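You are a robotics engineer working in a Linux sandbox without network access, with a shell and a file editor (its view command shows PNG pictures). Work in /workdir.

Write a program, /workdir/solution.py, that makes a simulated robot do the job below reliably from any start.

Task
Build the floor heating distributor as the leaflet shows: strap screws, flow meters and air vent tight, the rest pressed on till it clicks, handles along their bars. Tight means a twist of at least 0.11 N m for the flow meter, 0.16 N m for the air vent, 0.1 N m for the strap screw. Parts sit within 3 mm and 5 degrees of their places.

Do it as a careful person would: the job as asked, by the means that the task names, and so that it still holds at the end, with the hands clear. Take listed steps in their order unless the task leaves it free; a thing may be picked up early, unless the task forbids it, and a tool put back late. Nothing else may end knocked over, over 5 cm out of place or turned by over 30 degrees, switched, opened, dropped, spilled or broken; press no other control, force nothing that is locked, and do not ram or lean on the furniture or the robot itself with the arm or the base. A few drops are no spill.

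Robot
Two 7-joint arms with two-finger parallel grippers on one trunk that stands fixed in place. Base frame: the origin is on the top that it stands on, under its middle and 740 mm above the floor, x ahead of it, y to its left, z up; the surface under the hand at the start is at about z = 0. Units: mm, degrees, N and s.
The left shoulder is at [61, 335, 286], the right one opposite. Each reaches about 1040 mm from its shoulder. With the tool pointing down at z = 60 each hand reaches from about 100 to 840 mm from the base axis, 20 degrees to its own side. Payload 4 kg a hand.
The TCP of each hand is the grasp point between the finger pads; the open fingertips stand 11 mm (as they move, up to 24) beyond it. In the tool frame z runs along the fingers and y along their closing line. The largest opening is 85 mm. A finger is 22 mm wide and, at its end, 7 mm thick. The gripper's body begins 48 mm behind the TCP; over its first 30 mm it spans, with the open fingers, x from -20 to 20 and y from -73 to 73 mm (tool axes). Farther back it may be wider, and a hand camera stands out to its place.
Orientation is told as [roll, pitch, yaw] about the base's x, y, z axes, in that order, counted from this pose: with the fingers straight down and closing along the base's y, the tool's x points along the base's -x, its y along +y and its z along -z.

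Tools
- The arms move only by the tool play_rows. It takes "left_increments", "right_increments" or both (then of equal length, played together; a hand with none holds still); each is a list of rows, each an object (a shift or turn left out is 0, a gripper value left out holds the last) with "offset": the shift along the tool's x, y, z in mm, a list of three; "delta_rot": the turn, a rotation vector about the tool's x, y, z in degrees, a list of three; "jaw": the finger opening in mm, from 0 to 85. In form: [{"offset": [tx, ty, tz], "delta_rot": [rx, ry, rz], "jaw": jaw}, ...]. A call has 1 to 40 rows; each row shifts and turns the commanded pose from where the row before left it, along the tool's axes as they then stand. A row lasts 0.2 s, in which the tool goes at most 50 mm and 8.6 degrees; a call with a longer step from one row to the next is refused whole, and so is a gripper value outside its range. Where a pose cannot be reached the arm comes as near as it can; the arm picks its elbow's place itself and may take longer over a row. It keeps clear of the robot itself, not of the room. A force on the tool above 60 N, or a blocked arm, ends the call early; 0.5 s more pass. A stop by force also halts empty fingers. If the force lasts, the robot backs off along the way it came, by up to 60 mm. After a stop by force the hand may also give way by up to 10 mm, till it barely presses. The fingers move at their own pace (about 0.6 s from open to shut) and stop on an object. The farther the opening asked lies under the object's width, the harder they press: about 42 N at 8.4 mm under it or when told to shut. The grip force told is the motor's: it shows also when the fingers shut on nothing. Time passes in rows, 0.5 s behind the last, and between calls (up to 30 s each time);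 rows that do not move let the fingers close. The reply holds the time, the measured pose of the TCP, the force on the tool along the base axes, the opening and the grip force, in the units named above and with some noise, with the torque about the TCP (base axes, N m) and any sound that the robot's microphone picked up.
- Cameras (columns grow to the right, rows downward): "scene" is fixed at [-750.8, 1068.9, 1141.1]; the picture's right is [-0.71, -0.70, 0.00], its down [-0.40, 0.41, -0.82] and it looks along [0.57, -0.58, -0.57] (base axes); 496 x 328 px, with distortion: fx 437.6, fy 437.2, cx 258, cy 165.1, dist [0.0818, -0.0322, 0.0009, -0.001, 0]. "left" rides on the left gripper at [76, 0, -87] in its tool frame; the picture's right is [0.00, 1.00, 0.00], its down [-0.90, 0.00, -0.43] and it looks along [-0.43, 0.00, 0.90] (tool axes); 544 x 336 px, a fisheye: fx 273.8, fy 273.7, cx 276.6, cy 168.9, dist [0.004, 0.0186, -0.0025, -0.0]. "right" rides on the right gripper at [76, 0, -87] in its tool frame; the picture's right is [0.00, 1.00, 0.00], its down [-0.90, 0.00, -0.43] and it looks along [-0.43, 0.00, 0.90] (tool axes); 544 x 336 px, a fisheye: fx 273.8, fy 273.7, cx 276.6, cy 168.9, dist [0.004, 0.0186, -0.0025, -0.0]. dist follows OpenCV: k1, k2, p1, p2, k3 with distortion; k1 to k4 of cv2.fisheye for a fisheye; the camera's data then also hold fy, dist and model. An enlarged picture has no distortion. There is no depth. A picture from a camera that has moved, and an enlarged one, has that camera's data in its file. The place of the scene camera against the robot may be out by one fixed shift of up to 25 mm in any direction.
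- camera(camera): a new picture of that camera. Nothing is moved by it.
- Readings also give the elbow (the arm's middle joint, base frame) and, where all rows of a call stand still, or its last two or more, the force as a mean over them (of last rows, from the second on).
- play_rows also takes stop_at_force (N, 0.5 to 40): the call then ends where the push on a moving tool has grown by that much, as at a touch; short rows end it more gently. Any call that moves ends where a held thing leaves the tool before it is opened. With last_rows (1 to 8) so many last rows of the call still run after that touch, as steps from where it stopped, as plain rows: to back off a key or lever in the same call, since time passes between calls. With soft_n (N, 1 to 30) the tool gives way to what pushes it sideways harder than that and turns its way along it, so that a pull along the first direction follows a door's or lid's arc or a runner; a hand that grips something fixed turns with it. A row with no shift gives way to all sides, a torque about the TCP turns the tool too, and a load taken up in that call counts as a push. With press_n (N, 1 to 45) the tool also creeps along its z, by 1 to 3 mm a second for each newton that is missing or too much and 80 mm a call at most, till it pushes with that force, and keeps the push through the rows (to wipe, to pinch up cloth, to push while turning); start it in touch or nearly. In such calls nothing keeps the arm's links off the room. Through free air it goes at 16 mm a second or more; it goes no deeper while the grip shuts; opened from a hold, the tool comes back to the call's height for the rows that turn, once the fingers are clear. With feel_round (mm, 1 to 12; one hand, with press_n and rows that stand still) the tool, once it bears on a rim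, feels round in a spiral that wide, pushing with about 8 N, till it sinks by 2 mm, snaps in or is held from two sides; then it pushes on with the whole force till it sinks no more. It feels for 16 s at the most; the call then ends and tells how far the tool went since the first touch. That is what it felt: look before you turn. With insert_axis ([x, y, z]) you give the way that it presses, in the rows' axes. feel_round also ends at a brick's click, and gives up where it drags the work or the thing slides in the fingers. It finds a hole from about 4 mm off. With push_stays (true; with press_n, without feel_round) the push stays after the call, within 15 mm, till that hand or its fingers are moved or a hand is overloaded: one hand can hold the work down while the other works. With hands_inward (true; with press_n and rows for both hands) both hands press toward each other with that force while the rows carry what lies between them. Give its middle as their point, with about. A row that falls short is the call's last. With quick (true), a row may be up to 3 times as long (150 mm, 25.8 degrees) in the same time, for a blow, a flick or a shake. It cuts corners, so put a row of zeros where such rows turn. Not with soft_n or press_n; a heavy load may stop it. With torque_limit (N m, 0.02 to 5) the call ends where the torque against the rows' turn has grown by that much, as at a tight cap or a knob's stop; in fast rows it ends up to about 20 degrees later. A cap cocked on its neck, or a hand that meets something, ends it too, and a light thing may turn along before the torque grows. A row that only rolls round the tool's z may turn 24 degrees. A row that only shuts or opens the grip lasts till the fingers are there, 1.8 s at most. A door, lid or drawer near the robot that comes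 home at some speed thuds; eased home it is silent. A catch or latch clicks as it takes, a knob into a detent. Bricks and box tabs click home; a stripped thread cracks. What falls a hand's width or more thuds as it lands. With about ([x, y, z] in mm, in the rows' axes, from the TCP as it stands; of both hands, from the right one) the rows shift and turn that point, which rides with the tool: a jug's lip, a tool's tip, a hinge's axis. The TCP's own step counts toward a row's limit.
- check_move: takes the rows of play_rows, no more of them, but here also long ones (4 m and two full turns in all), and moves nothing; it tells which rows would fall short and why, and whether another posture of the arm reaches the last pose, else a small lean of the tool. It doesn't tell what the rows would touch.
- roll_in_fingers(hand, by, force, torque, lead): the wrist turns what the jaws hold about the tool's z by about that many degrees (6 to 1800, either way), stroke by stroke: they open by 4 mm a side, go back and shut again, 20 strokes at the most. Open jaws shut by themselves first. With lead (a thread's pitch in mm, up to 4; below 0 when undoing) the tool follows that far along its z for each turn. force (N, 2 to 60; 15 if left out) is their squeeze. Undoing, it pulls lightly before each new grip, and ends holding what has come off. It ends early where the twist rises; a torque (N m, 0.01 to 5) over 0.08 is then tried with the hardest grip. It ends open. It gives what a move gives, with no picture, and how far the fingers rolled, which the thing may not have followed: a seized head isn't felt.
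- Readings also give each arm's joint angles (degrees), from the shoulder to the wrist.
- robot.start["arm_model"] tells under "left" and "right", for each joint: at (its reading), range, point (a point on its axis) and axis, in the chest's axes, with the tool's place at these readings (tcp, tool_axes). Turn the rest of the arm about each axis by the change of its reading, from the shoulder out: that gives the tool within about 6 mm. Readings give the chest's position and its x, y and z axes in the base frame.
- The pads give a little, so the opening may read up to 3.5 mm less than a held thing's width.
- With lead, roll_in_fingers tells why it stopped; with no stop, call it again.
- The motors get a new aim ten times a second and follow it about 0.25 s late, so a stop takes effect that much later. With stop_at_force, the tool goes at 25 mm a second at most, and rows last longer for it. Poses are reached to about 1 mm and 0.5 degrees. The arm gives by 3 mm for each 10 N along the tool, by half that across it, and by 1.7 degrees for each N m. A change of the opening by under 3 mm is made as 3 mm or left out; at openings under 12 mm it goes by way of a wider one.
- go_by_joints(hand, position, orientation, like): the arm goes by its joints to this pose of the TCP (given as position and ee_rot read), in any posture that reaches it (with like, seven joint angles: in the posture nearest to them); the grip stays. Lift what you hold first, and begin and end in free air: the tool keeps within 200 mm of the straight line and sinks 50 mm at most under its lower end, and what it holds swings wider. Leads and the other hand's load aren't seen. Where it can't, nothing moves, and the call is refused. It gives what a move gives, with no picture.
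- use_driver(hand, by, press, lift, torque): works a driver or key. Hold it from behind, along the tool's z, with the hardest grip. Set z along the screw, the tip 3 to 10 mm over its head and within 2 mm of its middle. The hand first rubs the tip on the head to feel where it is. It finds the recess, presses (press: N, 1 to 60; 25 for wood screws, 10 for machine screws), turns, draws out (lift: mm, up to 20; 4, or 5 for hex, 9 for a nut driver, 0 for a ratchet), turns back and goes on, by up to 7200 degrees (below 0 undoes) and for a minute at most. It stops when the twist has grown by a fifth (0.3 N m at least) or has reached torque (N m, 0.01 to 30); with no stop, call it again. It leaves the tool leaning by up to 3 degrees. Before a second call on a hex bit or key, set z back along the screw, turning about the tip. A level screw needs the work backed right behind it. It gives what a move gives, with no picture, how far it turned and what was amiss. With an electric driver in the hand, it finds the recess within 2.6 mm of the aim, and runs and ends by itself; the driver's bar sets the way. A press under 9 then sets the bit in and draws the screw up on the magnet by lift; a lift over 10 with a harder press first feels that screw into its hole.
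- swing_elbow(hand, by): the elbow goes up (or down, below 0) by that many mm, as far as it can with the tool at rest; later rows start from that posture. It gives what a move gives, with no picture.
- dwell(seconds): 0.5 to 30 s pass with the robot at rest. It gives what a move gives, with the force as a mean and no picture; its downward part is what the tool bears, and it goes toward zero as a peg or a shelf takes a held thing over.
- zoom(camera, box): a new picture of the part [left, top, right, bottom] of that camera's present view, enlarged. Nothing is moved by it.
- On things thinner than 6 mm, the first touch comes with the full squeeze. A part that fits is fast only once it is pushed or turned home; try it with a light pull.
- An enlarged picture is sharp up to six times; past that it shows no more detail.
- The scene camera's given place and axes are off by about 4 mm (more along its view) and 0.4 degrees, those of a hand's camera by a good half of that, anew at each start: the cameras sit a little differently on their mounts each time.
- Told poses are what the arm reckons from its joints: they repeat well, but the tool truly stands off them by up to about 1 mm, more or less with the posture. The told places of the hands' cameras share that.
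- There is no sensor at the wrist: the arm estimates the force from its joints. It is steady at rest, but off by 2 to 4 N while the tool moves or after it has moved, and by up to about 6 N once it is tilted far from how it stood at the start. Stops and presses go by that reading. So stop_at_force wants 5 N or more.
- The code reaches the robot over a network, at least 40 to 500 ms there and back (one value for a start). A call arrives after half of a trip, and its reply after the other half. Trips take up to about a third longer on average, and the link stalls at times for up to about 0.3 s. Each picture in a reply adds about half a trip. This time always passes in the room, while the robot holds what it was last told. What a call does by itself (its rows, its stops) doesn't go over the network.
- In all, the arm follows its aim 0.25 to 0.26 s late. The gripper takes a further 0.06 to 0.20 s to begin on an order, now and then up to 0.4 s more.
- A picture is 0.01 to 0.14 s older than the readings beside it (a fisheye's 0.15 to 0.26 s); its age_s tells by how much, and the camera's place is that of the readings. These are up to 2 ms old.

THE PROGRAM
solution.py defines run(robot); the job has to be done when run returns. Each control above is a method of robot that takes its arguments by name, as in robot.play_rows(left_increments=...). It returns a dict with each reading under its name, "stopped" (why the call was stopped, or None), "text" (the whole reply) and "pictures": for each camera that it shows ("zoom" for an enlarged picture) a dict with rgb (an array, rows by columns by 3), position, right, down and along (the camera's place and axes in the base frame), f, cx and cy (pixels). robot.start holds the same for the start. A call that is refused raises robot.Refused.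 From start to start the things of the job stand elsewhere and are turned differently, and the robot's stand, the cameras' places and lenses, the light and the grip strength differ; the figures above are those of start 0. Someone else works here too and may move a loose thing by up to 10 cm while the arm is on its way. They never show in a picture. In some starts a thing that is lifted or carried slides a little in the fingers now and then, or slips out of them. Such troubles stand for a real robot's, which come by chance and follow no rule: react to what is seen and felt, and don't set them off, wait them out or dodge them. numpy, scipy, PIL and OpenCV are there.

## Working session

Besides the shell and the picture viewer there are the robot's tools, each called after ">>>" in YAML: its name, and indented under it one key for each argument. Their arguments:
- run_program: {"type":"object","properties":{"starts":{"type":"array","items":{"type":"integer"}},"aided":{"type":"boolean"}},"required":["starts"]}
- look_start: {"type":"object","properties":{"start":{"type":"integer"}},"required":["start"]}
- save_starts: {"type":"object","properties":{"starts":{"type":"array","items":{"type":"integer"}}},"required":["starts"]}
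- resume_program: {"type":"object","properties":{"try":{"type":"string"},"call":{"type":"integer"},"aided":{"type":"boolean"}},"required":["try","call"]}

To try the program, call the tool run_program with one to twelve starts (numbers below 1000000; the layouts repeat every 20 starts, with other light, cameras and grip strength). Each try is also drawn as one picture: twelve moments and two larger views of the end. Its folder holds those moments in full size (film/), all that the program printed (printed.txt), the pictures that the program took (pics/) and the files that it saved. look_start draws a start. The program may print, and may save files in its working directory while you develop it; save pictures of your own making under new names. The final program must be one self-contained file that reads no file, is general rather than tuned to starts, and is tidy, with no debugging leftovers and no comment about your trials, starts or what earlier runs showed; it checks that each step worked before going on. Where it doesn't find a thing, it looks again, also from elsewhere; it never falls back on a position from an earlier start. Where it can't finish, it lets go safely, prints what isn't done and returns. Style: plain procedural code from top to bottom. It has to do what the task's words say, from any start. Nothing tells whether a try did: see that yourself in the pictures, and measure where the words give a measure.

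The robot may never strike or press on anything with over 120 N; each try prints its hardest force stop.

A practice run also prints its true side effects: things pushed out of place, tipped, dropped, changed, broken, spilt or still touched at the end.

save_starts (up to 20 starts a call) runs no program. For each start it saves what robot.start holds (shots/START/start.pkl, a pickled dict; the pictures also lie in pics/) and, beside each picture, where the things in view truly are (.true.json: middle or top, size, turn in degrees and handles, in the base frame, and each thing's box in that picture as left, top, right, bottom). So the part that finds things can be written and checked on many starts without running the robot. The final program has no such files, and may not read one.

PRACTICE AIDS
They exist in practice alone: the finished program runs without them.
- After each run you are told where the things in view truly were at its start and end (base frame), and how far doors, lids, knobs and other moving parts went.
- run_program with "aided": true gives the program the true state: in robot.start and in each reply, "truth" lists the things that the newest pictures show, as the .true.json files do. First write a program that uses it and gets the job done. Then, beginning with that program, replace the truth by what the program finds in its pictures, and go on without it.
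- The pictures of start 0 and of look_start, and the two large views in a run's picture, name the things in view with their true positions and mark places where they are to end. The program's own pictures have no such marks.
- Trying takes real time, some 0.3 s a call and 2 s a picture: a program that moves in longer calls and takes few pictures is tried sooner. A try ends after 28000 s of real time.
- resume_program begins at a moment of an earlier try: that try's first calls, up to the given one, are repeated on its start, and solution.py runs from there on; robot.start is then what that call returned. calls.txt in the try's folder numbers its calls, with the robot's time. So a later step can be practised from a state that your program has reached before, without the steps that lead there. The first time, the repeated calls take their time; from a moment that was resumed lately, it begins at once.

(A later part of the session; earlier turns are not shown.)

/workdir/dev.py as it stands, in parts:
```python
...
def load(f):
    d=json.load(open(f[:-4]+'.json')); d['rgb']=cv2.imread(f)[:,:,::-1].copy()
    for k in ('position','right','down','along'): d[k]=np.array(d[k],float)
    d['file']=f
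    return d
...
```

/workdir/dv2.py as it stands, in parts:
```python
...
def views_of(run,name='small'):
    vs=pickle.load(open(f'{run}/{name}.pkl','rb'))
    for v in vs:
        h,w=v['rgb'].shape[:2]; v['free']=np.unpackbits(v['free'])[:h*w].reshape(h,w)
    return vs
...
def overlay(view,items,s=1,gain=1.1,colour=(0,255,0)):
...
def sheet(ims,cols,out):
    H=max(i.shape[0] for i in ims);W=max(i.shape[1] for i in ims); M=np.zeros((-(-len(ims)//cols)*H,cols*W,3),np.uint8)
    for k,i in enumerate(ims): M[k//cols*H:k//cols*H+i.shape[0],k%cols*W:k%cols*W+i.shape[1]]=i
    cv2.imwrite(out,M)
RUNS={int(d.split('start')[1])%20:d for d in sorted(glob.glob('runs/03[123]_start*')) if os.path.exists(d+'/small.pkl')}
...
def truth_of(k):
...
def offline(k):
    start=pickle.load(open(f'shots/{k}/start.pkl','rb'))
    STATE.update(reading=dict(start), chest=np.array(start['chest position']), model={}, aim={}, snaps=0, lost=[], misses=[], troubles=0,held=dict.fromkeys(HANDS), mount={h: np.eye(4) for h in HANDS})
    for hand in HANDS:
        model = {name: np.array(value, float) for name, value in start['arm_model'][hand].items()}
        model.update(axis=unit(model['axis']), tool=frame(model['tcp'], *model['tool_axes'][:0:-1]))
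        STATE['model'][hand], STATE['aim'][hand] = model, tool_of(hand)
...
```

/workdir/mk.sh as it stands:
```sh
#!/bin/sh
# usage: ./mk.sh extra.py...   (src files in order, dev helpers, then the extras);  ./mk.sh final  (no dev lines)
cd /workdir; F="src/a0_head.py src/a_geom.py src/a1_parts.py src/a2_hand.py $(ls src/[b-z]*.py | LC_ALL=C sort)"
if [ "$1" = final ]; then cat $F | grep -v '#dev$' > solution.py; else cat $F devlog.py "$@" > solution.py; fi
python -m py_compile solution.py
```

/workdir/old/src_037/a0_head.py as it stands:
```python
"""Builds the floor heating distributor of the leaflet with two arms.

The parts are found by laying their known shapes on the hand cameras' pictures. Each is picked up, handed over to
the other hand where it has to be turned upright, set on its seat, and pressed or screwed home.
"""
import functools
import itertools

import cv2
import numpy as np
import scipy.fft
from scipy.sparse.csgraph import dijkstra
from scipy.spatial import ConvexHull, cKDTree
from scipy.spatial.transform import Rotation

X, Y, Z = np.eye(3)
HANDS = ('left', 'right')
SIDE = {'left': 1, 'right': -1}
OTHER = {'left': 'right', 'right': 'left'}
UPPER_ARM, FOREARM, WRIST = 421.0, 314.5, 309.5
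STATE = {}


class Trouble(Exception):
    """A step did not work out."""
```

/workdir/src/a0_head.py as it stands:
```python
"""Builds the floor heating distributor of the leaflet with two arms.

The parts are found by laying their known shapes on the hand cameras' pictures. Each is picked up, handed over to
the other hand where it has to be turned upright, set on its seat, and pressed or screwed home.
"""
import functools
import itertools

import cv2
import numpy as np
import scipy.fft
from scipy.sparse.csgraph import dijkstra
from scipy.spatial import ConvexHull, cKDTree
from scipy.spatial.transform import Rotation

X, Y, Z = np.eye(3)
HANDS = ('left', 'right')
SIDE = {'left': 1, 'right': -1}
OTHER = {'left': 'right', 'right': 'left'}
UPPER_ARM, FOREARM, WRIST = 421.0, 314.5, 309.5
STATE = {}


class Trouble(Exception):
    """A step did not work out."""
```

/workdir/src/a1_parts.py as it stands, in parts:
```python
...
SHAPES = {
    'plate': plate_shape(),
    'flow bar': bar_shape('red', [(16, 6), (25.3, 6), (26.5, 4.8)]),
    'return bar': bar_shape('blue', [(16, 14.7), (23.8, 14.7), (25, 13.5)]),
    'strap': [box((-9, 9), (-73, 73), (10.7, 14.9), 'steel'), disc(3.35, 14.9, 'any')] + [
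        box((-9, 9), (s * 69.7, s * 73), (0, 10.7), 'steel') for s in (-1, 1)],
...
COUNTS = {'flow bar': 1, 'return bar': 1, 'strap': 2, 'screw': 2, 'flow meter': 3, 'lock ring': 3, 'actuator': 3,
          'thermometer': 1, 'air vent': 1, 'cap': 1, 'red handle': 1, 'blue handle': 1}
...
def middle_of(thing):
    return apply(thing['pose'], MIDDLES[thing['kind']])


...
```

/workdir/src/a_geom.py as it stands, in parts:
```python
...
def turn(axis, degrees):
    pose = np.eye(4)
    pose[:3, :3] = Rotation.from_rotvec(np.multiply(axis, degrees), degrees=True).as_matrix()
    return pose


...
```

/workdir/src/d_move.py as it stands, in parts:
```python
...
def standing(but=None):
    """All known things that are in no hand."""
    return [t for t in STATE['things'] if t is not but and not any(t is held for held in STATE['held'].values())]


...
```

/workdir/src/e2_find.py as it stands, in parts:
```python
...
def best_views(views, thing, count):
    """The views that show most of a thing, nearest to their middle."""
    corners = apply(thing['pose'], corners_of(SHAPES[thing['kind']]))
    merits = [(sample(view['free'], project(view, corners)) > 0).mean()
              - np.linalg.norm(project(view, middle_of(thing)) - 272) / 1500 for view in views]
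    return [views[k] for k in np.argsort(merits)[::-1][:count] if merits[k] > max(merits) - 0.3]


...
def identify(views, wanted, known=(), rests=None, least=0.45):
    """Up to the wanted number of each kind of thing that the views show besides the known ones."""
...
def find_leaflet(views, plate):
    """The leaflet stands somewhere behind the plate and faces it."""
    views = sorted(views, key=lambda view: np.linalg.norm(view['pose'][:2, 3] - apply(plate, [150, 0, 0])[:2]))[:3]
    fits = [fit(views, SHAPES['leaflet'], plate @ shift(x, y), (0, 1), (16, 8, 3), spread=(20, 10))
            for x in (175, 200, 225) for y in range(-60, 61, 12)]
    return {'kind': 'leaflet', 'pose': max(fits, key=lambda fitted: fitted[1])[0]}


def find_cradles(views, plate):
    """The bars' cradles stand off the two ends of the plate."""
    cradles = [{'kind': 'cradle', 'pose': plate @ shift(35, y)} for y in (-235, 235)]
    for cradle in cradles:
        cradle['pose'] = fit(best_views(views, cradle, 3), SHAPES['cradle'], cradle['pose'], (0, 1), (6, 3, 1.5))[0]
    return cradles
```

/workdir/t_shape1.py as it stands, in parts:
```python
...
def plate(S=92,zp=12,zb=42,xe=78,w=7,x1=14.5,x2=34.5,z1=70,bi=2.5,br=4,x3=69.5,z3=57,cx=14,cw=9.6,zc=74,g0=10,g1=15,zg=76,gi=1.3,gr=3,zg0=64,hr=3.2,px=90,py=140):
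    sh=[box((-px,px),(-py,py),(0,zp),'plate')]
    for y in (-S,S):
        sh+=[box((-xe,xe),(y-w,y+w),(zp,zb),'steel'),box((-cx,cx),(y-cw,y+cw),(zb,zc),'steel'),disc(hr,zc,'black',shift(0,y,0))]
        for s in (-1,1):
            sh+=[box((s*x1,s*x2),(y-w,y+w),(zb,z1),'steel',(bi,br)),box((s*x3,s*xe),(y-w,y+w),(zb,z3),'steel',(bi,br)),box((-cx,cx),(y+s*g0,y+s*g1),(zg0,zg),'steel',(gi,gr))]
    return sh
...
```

```bash
cd /workdir && cat tmp/det1.py; cat dv2.py; cat lg.sh
```

```text
exec(open('/workdir/dv2.py').read())
cv2.setNumThreads(1)
def show(k,fs): print(k,' '.join(f"{f['kind']}{middle_of(f).round().astype(int).tolist()}:{f.get('score',0):.2f}".replace(', ',',') for f in fs),flush=True)
for k in map(int,sys.argv[1:]):
    t=time.time(); W=views_of(RUNS[k],'wide'); S=views_of(RUNS[k]); T=[]
    STATE['things']=[]; STATE['mount']={h:np.eye(4) for h in HANDS}
    f=identify(W,{'plate':1},least=0.3); T.append(time.time()-t); plate=f[0]
    if plate['pose'][0,0]<0: plate['pose']=plate['pose']@turn(Z,180)
    for h in []:
        vs=[v for v in S+W if v['hand']==h and (sample(v['free'],project(v,apply(plate['pose'],corners_of(SHAPES['plate']))))>0).mean()>0.25]
        sc=calibrate(h,vs,plate); m=STATE['mount'][h]; print(h,len(vs),m[:3,3].round(2),rotvec(m).round(2),round(sc,2),plate['pose'][:3,3].round(1))
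    for v in S+W: v['pose']=v['told']@STATE['mount'][v['hand']]
    STATE['things']=[plate]; known=[plate,find_leaflet(W,plate['pose'])]; T.append(time.time()-t)
    C=lambda *ks:{q:COUNTS.get(q,1) for q in ks}
    for views,w,usual,least in ((W,C('flow bar','return bar','driver'),False,0.4),(W,{'cradle':2},True,0.66),(S,C('strap'),True,0.4),(S,C('flow meter','actuator','air vent','thermometer','red handle','blue handle','lock ring','block'),True,0.4),(S,C('screw','cap'),True,0.3)):
        f=identify(views,w,known,usual,least); T.append(time.time()-t); known+=f
    pickle.dump(known,open(f'tmp/det_{k}.pkl','wb')); pickle.dump(STATE['mount'],open(f'tmp/mount_{k}.pkl','wb')); show(k,known); print(np.round(T,1))
import pickle,glob,re,os,sys,time,json
os.chdir('/workdir')
for f in ['src/a0_head.py','src/a_geom.py','src/a1_parts.py','src/a2_hand.py']+sorted(glob.glob('src/[b-z]*.py')): exec(compile(open(f).read(),f,'exec'))
def views_of(run,name='small'):
    vs=pickle.load(open(f'{run}/{name}.pkl','rb'))
    for v in vs:
        h,w=v['rgb'].shape[:2]; v['free']=np.unpackbits(v['free'])[:h*w].reshape(h,w)
    return vs
def photo_mosaic(vs,z=10,s=1.0,box=(-70,760,-790,790)):
    xs=np.arange(box[1],box[0],-1/s); ys=np.arange(box[3],box[2],-1/s); P=np.dstack([*np.meshgrid(xs,ys,indexing='ij'),np.full((len(xs),len(ys)),z)])
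    out=np.zeros(P.shape,np.uint8); best=np.full(P.shape[:2],1e9)
    for v in vs:
        u=project(v,P).astype(np.float32); c=on_plane(v,[272,272],z)[0]
        d=np.abs(P[...,:2]-c[:2]).max(2)+1e3*(cv2.remap(v['free'],u,None,1)<0.99); m=d<best
        out[m]=cv2.remap(v['rgb'],u,None,1)[m]; best[m]=d[m]
    return out[:,:,::-1].copy()
def overlay(view,items,s=1,gain=1.1,colour=(0,255,0)):
    im=cv2.resize(np.clip(view['rgb'][:,:,::-1]*gain,0,255).astype(np.uint8),None,fx=s,fy=s)
    for shape,pose in items:
        eye=apply(inverse(pose),view['pose'][:3,3]); sc=view['f']/np.linalg.norm(eye)
        P,_=outline(shape,eye,3/sc/s)
        for u in project(view,apply(pose,P)):
            x,y=((u+0.5)*s-0.5).round().astype(int)
            if 0<=x<im.shape[1] and 0<=y<im.shape[0]: im[y,x]=colour
    return im
def sheet(ims,cols,out):
    H=max(i.shape[0] for i in ims);W=max(i.shape[1] for i in ims); M=np.zeros((-(-len(ims)//cols)*H,cols*W,3),np.uint8)
    for k,i in enumerate(ims): M[k//cols*H:k//cols*H+i.shape[0],k%cols*W:k%cols*W+i.shape[1]]=i
    cv2.imwrite(out,M)
RUNS={int(d.split('start')[1])%20:d for d in sorted(glob.glob('runs/03[123]_start*')) if os.path.exists(d+'/small.pkl')}
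NAMES={'bracket strap':'strap','valve actuator':'actuator','red valve handle':'red handle','blue valve handle':'blue handle','strap screw':'screw'}
def truth_of(k):
    out=[]
    for f in glob.glob(f'shots/{k}/pics/*.true.json'):
        for t in json.load(open(f))['things']:
            kind=NAMES.get(t['name'],t['name'])
            if kind not in SHAPES or any(o[0]==kind and np.linalg.norm(np.subtract(o[2]['centre'],t['centre']))<3 for o in out): continue
            c=corners_of(SHAPES[kind]); mid=(c.min(0)+c.max(0))/2
            if 'bar' in kind: mid=np.array([-9.3,0,-3]); R=turn(Z,t['yaw'])@turn(X,t['tilt'])
            else: R=turn(Z,t['yaw'])@turn(Y,t['tilt'])
            out.append((kind,shift(*t['centre'])@R@shift(*-mid),t))
    return out
def log(*a,quiet=False): print(*a)
def draw(*a): pass
def offline(k):
    start=pickle.load(open(f'shots/{k}/start.pkl','rb'))
    STATE.update(reading=dict(start), chest=np.array(start['chest position']), model={}, aim={}, snaps=0, lost=[], misses=[], troubles=0,held=dict.fromkeys(HANDS), mount={h: np.eye(4) for h in HANDS})
    for hand in HANDS:
        model = {name: np.array(value, float) for name, value in start['arm_model'][hand].items()}
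        model.update(axis=unit(model['axis']), tool=frame(model['tcp'], *model['tool_axes'][:0:-1]))
        STATE['model'][hand], STATE['aim'][hand] = model, tool_of(hand)
def inject(hand): return None
def keep_case(*a,**k): pass
def off_truth(p): return ''
def change_of(part, pose, tool):
    return str((inverse(tool)[:3, :3] @ apply(pose - part['pose'], MIDDLES[part['kind']])).round(1).tolist()) + str(rotvec(inverse(tool) @ pose @ inverse(part['pose']) @ tool).round(1).tolist())
def case(f):
    c=pickle.load(open(f,'rb'))
    for v in c['views']:
        v['rgb']=cv2.imdecode(v.pop('jpg'),1); h,w=v['rgb'].shape[:2]; v['free']=np.unpackbits(v['free'])[:h*w].reshape(h,w)
    return c
#!/bin/sh
# usage: ./lg.sh run_dir_prefix [from_time]
sed -e 's/\(left\|right\) joints allow a turn about the tool.s z of: \[[^]]*\]\( | \)\?//g' -e 's/the force on the tool changed by as much as was asked.*/touch/' runs/$1/log.txt | grep -v '> play_rows {[^}]*} *$' | grep -v 'touch$' | awk -v t=${2:-0} -v u=${3:-99999} '$1>=t && $1<=u' | cut -c1-${W:-200} | grep -v '   flat 0' | uniq -f2
```

```bash
cd /workdir && cat > tmp/det2.py <<'EOF'
exec(open('/workdir/dv2.py').read())
cv2.setNumThreads(1)
def log(*a,quiet=False): pass
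for k in map(int,sys.argv[1:]):
    t=time.time(); wide=views_of(RUNS[k],'wide'); close=views_of(RUNS[k]); offline(k)
    old=pickle.load(open(f'tmp/det_{k}.pkl','rb')); plate=old[0]
    STATE['things']=[plate]
    for v in close+wide: v['pose']=v['told']
    STATE['things'] = [plate, find_leaflet(wide, plate['pose']), *find_cradles(wide, plate['pose'])]
    middling = ('flow meter', 'actuator', 'air vent', 'thermometer', 'red handle', 'blue handle', 'lock ring', 'block')
    for views, kinds, rests, least in ((wide, ('flow bar', 'return bar', 'driver'), 3, 0.45), (close, ('strap',), 1, 0.45),
                                       (close, middling, 1, 0.42), (close, ('screw', 'cap'), 1, 0.38)):
        STATE['things'] += identify(views, {kind: COUNTS.get(kind, 1) for kind in kinds}, standing(), rests, least)
    F=STATE['things']; out=[]
    for kind,n in COUNTS.items():
        m=sum(f['kind']==kind for f in F)
        if m!=n: out.append(f'{kind} {m}/{n}')
    for kind,pose,t_ in truth_of(k):
        if kind in COUNTS:
            d=min([np.linalg.norm(middle_of(f)-t_['centre']) for f in F if f['kind']==kind],default=999)
            if d>(14 if 'bar' in kind else 9): out.append(f'miss {kind} {d:.0f} {t_["centre"]}')
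    print(k,round(time.time()-t),out,[f"{f['kind']}:{f['score']:.2f}" for f in F if f.get('score',1)<0.55],flush=True)
EOF
(timeout 560 python tmp/det2.py 0 1 2 3 4 5 6 7 8 9 > tmp/d2a.txt 2>&1 &) ; timeout 560 python tmp/det2.py 10 11 12 13 14 15 16 17 18 19 > tmp/d2b.txt 2>&1; sleep 5; cat tmp/d2a.txt tmp/d2b.txt | cut -c1-250
```

```text
0 15 [] ['screw:0.54', 'cap:0.51', 'screw:0.45']
1 14 [] ['plate:0.49', 'screw:0.48']
2 14 [] ['screw:0.52']
3 15 [] ['screw:0.52']
4 15 [] ['screw:0.46']
5 13 [] ['plate:0.43']
6 13 ['miss strap 13 [430.0, 47.0, 8.0]'] ['flow meter:0.47', 'screw:0.51', 'screw:0.42']
7 15 [] ['plate:0.54', 'lock ring:0.53', 'screw:0.42']
8 15 [] ['plate:0.55', 'lock ring:0.53', 'lock ring:0.51', 'screw:0.54']
9 14 ['screw 1/2'] ['plate:0.51', 'screw:0.52']
10 15 [] ['flow meter:0.52', 'cap:0.53', 'screw:0.40']
11 13 [] ['screw:0.54']
12 15 [] ['plate:0.50', 'flow meter:0.52']
13 15 [] ['red handle:0.51', 'screw:0.51', 'screw:0.48']
14 15 ['miss strap 30 [480.0, -48.0, 8.0]'] ['screw:0.50']
15 14 [] ['screw:0.55']
16 15 [] []
17 14 [] ['screw:0.49']
18 15 ['miss strap 10 [187.0, -133.0, 8.0]'] ['screw:0.54']
19 14 [] ['flow meter:0.47', 'cap:0.44', 'screw:0.44', 'screw:0.42']
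```

```bash
cd /workdir && cat > tmp/det3.py <<'EOF'
exec(open('/workdir/dv2.py').read())
ims=[]
for k in (6,14,18):
    wide=views_of(RUNS[k],'wide'); close=views_of(RUNS[k]); offline(k)
    old=pickle.load(open(f'tmp/det_{k}.pkl','rb')); plate=old[0]
    STATE['things']=[plate]
    for v in close+wide: v['pose']=v['told']
    STATE['things'] = [plate, find_leaflet(wide, plate['pose']), *find_cradles(wide, plate['pose'])]
    STATE['things'] += identify(wide, {kind: 1 for kind in ('flow bar', 'return bar', 'driver')}, standing(), 3, .45)
    F=identify(close,{'strap':2},standing(),1,.45)
    print(k,[(middle_of(f).round(1).tolist(),round(f['score'],2),f['pose'][2,:3].round(2).tolist()) for f in F],[t['centre'] for kk,p,t in truth_of(k) if kk=='strap'],[middle_of(o).round().tolist() for o in old if o['kind']=='strap'])
    for f in F:
        v=best_views(close,f,1)[0]; ims.append(overlay(v,[(SHAPES['strap'],f['pose'])]))
sheet(ims,3,'tmp/o.png')
EOF
python tmp/det3.py | cut -c1-260
```

```text
  flat 0.44 propped 0.62 [-1.9  2.9 -7.8] 0.3
  flat 0.38 propped 0.53 [-2.3  0.8 -8. ] 0.6
  flat 0.52 propped 0.50 [-0.  -0.8 -1.6] 2.5
  flat 0.29 propped 0.45 [ 0.1  0.5 -9.4] 2.0
  flat 0.29 propped 0.46 [ 2.3  2.4 -8.8] 0.4
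  flat 0.28 propped 0.41 [ 2.6  0.3 -8.8] 2.1
  flat 0.46 propped 0.51 [-1.9  1.1 -8.9] 4.0
  flat 0.56 propped 0.62 [ 0.6  1.6 -4.2] 4.1
  flat 0.33 propped 0.36 [0.6 1.  1.4] 4.3
  flat 0.37 propped 0.39 [-1.4  0.9 -2.3] 4.7
  flat 0.35 propped 0.42 [  3.4   1.9 -19.4] 7.2
  flat 0.34 propped 0.38 [-0.5  1.2 -7.4] 4.8
  flat 0.95 propped 0.94 [-0.1  0.   0.3] 0.8
  flat 0.61 propped 0.83 [-0.5 -0.2 12.3] 3.0
6 [([492.1, 222.1, 7.5], np.float64(0.94), [0.0, 0.0, 1.0]), ([432.5, 44.7, 20.8], np.float64(0.89), [0.02, -0.04, 1.0])] [[489.0, 223.0, 8.0], [430.0, 47.0, 8.0]] [[492.0, 222.0, 7.0], [433.0, 45.0, 7.0]]
  flat 0.72 propped 0.73 [0.1 0.2 0.8] 0.6
  flat 0.49 propped 0.42 [-2.9  1.9  2.6] 8.3
  flat 0.46 propped 0.37 [  1.4   1.9 -10. ] 5.7
  flat 0.42 propped 0.30 [-2.5 -2.3 -7.6] 8.0
  flat 0.48 propped 0.41 [  2.   -1.6 -12. ] 5.6
  flat 0.43 propped 0.47 [ 3.   0.9 -7.3] 4.3
  flat 0.60 propped 0.60 [ 0.8 -0.2  2.8] 0.5
  flat 0.52 propped 0.53 [ 0.8 -0.2  2. ] 1.7
  flat 0.29 propped 0.35 [ 2.6 -0.5  4. ] 3.7
  flat 0.32 propped 0.34 [-0.5 -3.   4.6] 10.2
  flat 0.39 propped 0.39 [-0.9 -0.1  1.9] 1.6
  flat 0.39 propped 0.40 [-0.5 -0.1  2. ] 1.6
  flat 0.84 propped 0.84 [ 0.3 -0.1 -1.8] 2.6
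  flat 0.32 propped 0.47 [-0.1  2.8 30. ] 22.5
14 [([457.3, -244.6, 7.5], np.float64(0.9), [0.0, 0.0, 1.0]), ([477.8, -43.4, 37.4], np.float64(0.69), [-0.38, 0.04, 0.92])] [[480.0, -48.0, 8.0], [461.0, -246.0, 8.0]] [[457.0, -245.0, 7.0], [478.0, -46.0, 7.0]]
  flat 0.69 propped 0.69 [-0.2 -0.3 -0.8] 1.2
  flat 0.58 propped 0.57 [-0.1 -0.2 -0.9] 1.2
  flat 0.50 propped 0.49 [-0.1 -0.5 -1.2] 2.6
  flat 0.44 propped 0.43 [-0.3 -0.3  0.2] 1.7
  flat 0.50 propped 0.49 [ 0.3 -0.5 -1.8] 2.5
  flat 0.47 propped 0.47 [ 0.4 -0.3 -1.6] 1.8
  flat 0.57 propped 0.56 [-0.7  0.8 -6.9] 4.9
  flat 0.63 propped 0.67 [0.6 0.5 4.2] 2.2
  flat 0.39 propped 0.36 [-0.9 -5.7  8.8] 18.0
  flat 0.41 propped 0.43 [ 0.8 -0.1 -1.9] 1.1
  flat 0.44 propped 0.47 [  3.    1.  -14.4] 5.8
  flat 0.41 propped 0.43 [  2.4  -0.2 -10.7] 4.1
  flat 0.98 propped 0.97 [-0.3  0.1  3.3] 1.4
  flat 0.56 propped 0.86 [1.6 0.6 9.9] 2.5
18 [([466.4, -111.4, 7.5], np.float64(0.96), [0.0, 0.0, 1.0]), ([186.8, -135.9, 17.4], np.float64(0.91), [0.04, -0.0, 1.0])] [[468.0, -109.0, 8.0], [187.0, -133.0, 8.0]] [[466.0, -111.0, 7.0], [185.0, -137.0, 7.0]]
```

View /workdir/tmp/o.png

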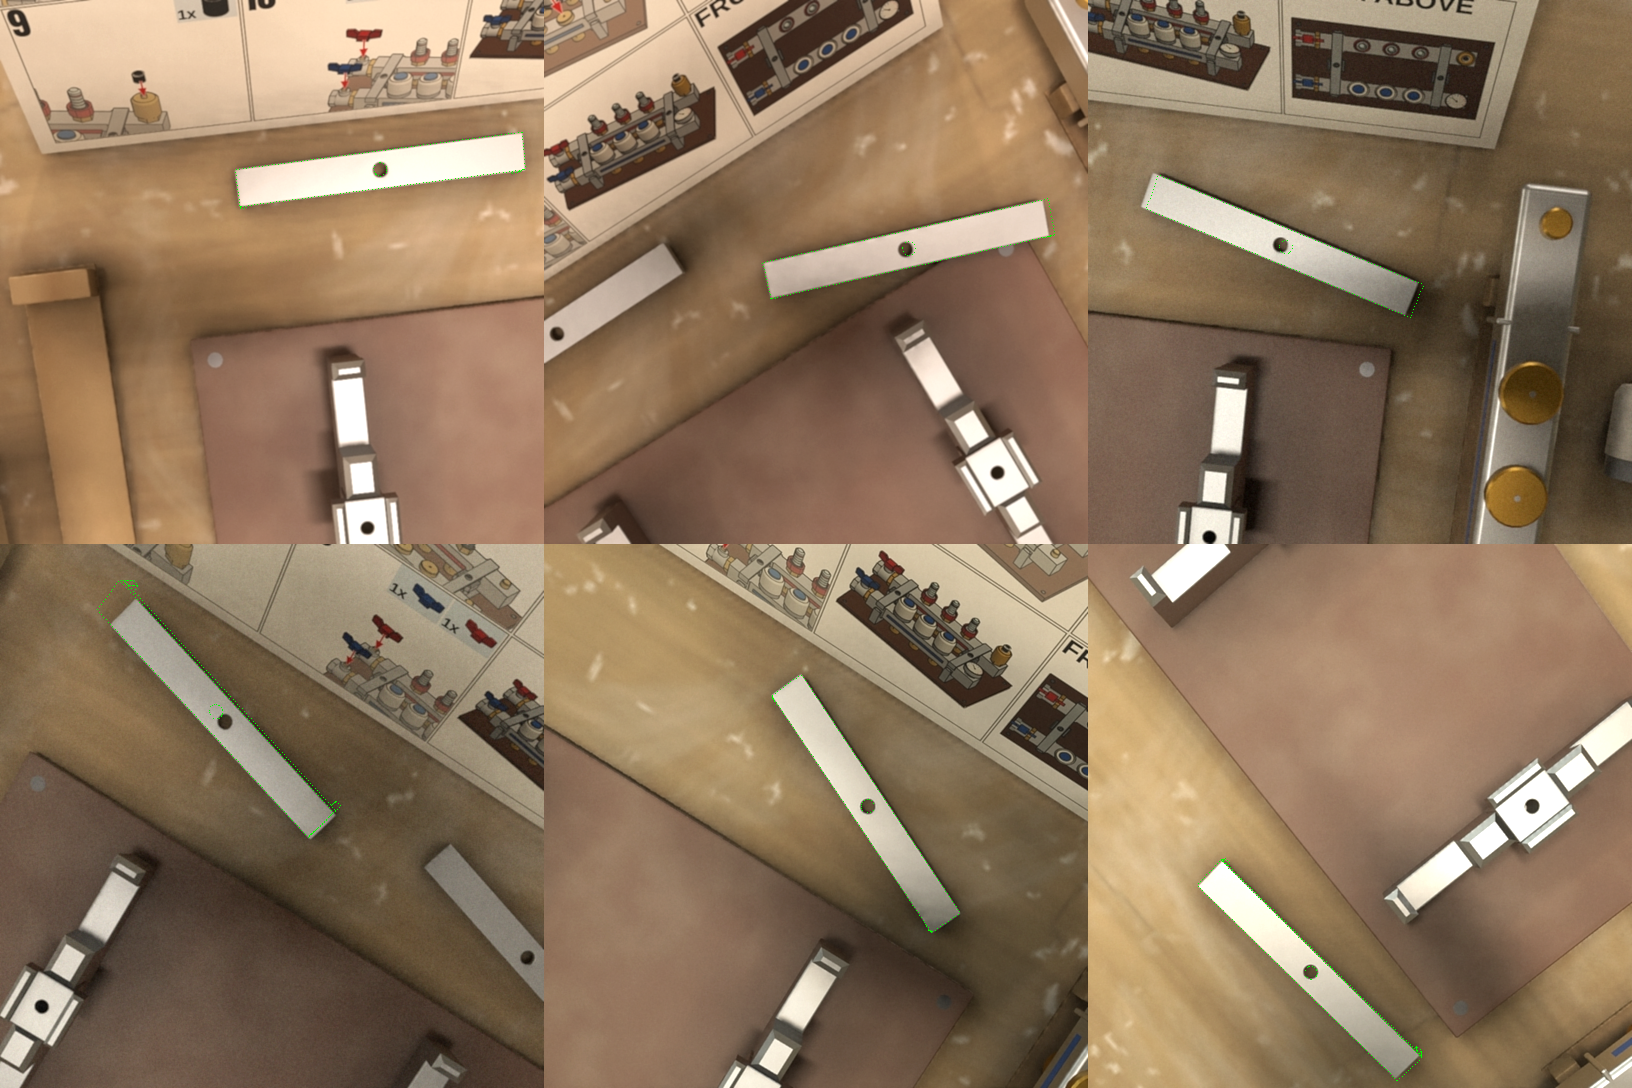

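```bash
cd /workdir && cat > tmp/det2.py <<'EOF'
exec(open('/workdir/dv2.py').read())
cv2.setNumThreads(1)
def log(*a,quiet=False): pass
for d in sys.argv[1:]:
    k=int(d.split('start')[1])%20
    t=time.time(); wide=views_of('runs/'+d,'wide'); close=views_of('runs/'+d); offline(k)
    STATE['things']=[]
    plate=identify(wide,{'plate':1},least=0.3)[0]
    if plate['pose'][0,0]<0: plate['pose']=plate['pose']@turn(Z,180)
    STATE['things']=[plate]
    STATE['things'] = [plate, find_leaflet(wide, plate['pose']), *find_cradles(wide, plate['pose'])]
    middling = ('flow meter', 'actuator', 'air vent', 'thermometer', 'red handle', 'blue handle', 'lock ring', 'block')
    for views, kinds, rests, least in ((wide, ('flow bar', 'return bar', 'driver'), 3, 0.45), (close, ('strap',), 1, 0.45),
                                       (close, middling, 1, 0.42), (close, ('screw', 'cap'), 1, 0.38)):
        STATE['things'] += identify(views, {kind: COUNTS.get(kind, 1) for kind in kinds}, standing(), rests, least)
    F=STATE['things']; out=[]
    for kind,n in COUNTS.items():
        m=sum(f['kind']==kind for f in F)
        if m!=n: out.append(f'{kind} {m}/{n}')
    for kind,pose,t_ in truth_of(k):
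        if kind in COUNTS:
            d=min([np.linalg.norm(middle_of(f)-t_['centre']) for f in F if f['kind']==kind],default=999)
            if d>(14 if 'bar' in kind else 5): out.append(f'miss {kind} {d:.0f} {t_["centre"]}')
    print(k,round(time.time()-t),out,[f"{f['kind']}:{f['score']:.2f}" for f in F if f.get('score',1)<0.55],flush=True)
EOF
(timeout 560 python tmp/det2.py 037_start{1,3,4,6,7} > tmp/d2a.txt 2>&1 &) ; timeout 560 python tmp/det2.py 037_start{8,9,10,13,14} > tmp/d2b.txt 2>&1; sleep 5; cat tmp/d2a.txt tmp/d2b.txt | cut -c1-250
```

```text
1 13 [] ['plate:0.50', 'screw:0.51']
3 12 [] ['screw:0.49']
4 13 [] []
6 13 [] ['screw:0.55']
7 14 [] []
8 13 [] ['screw:0.52']
9 12 [] ['screw:0.51', 'screw:0.45']
10 13 [] []
13 14 [] ['screw:0.54']
14 13 [] ['screw:0.53']
```

```bash
cd /workdir && ./mk.sh
```

```text
(no output)
```

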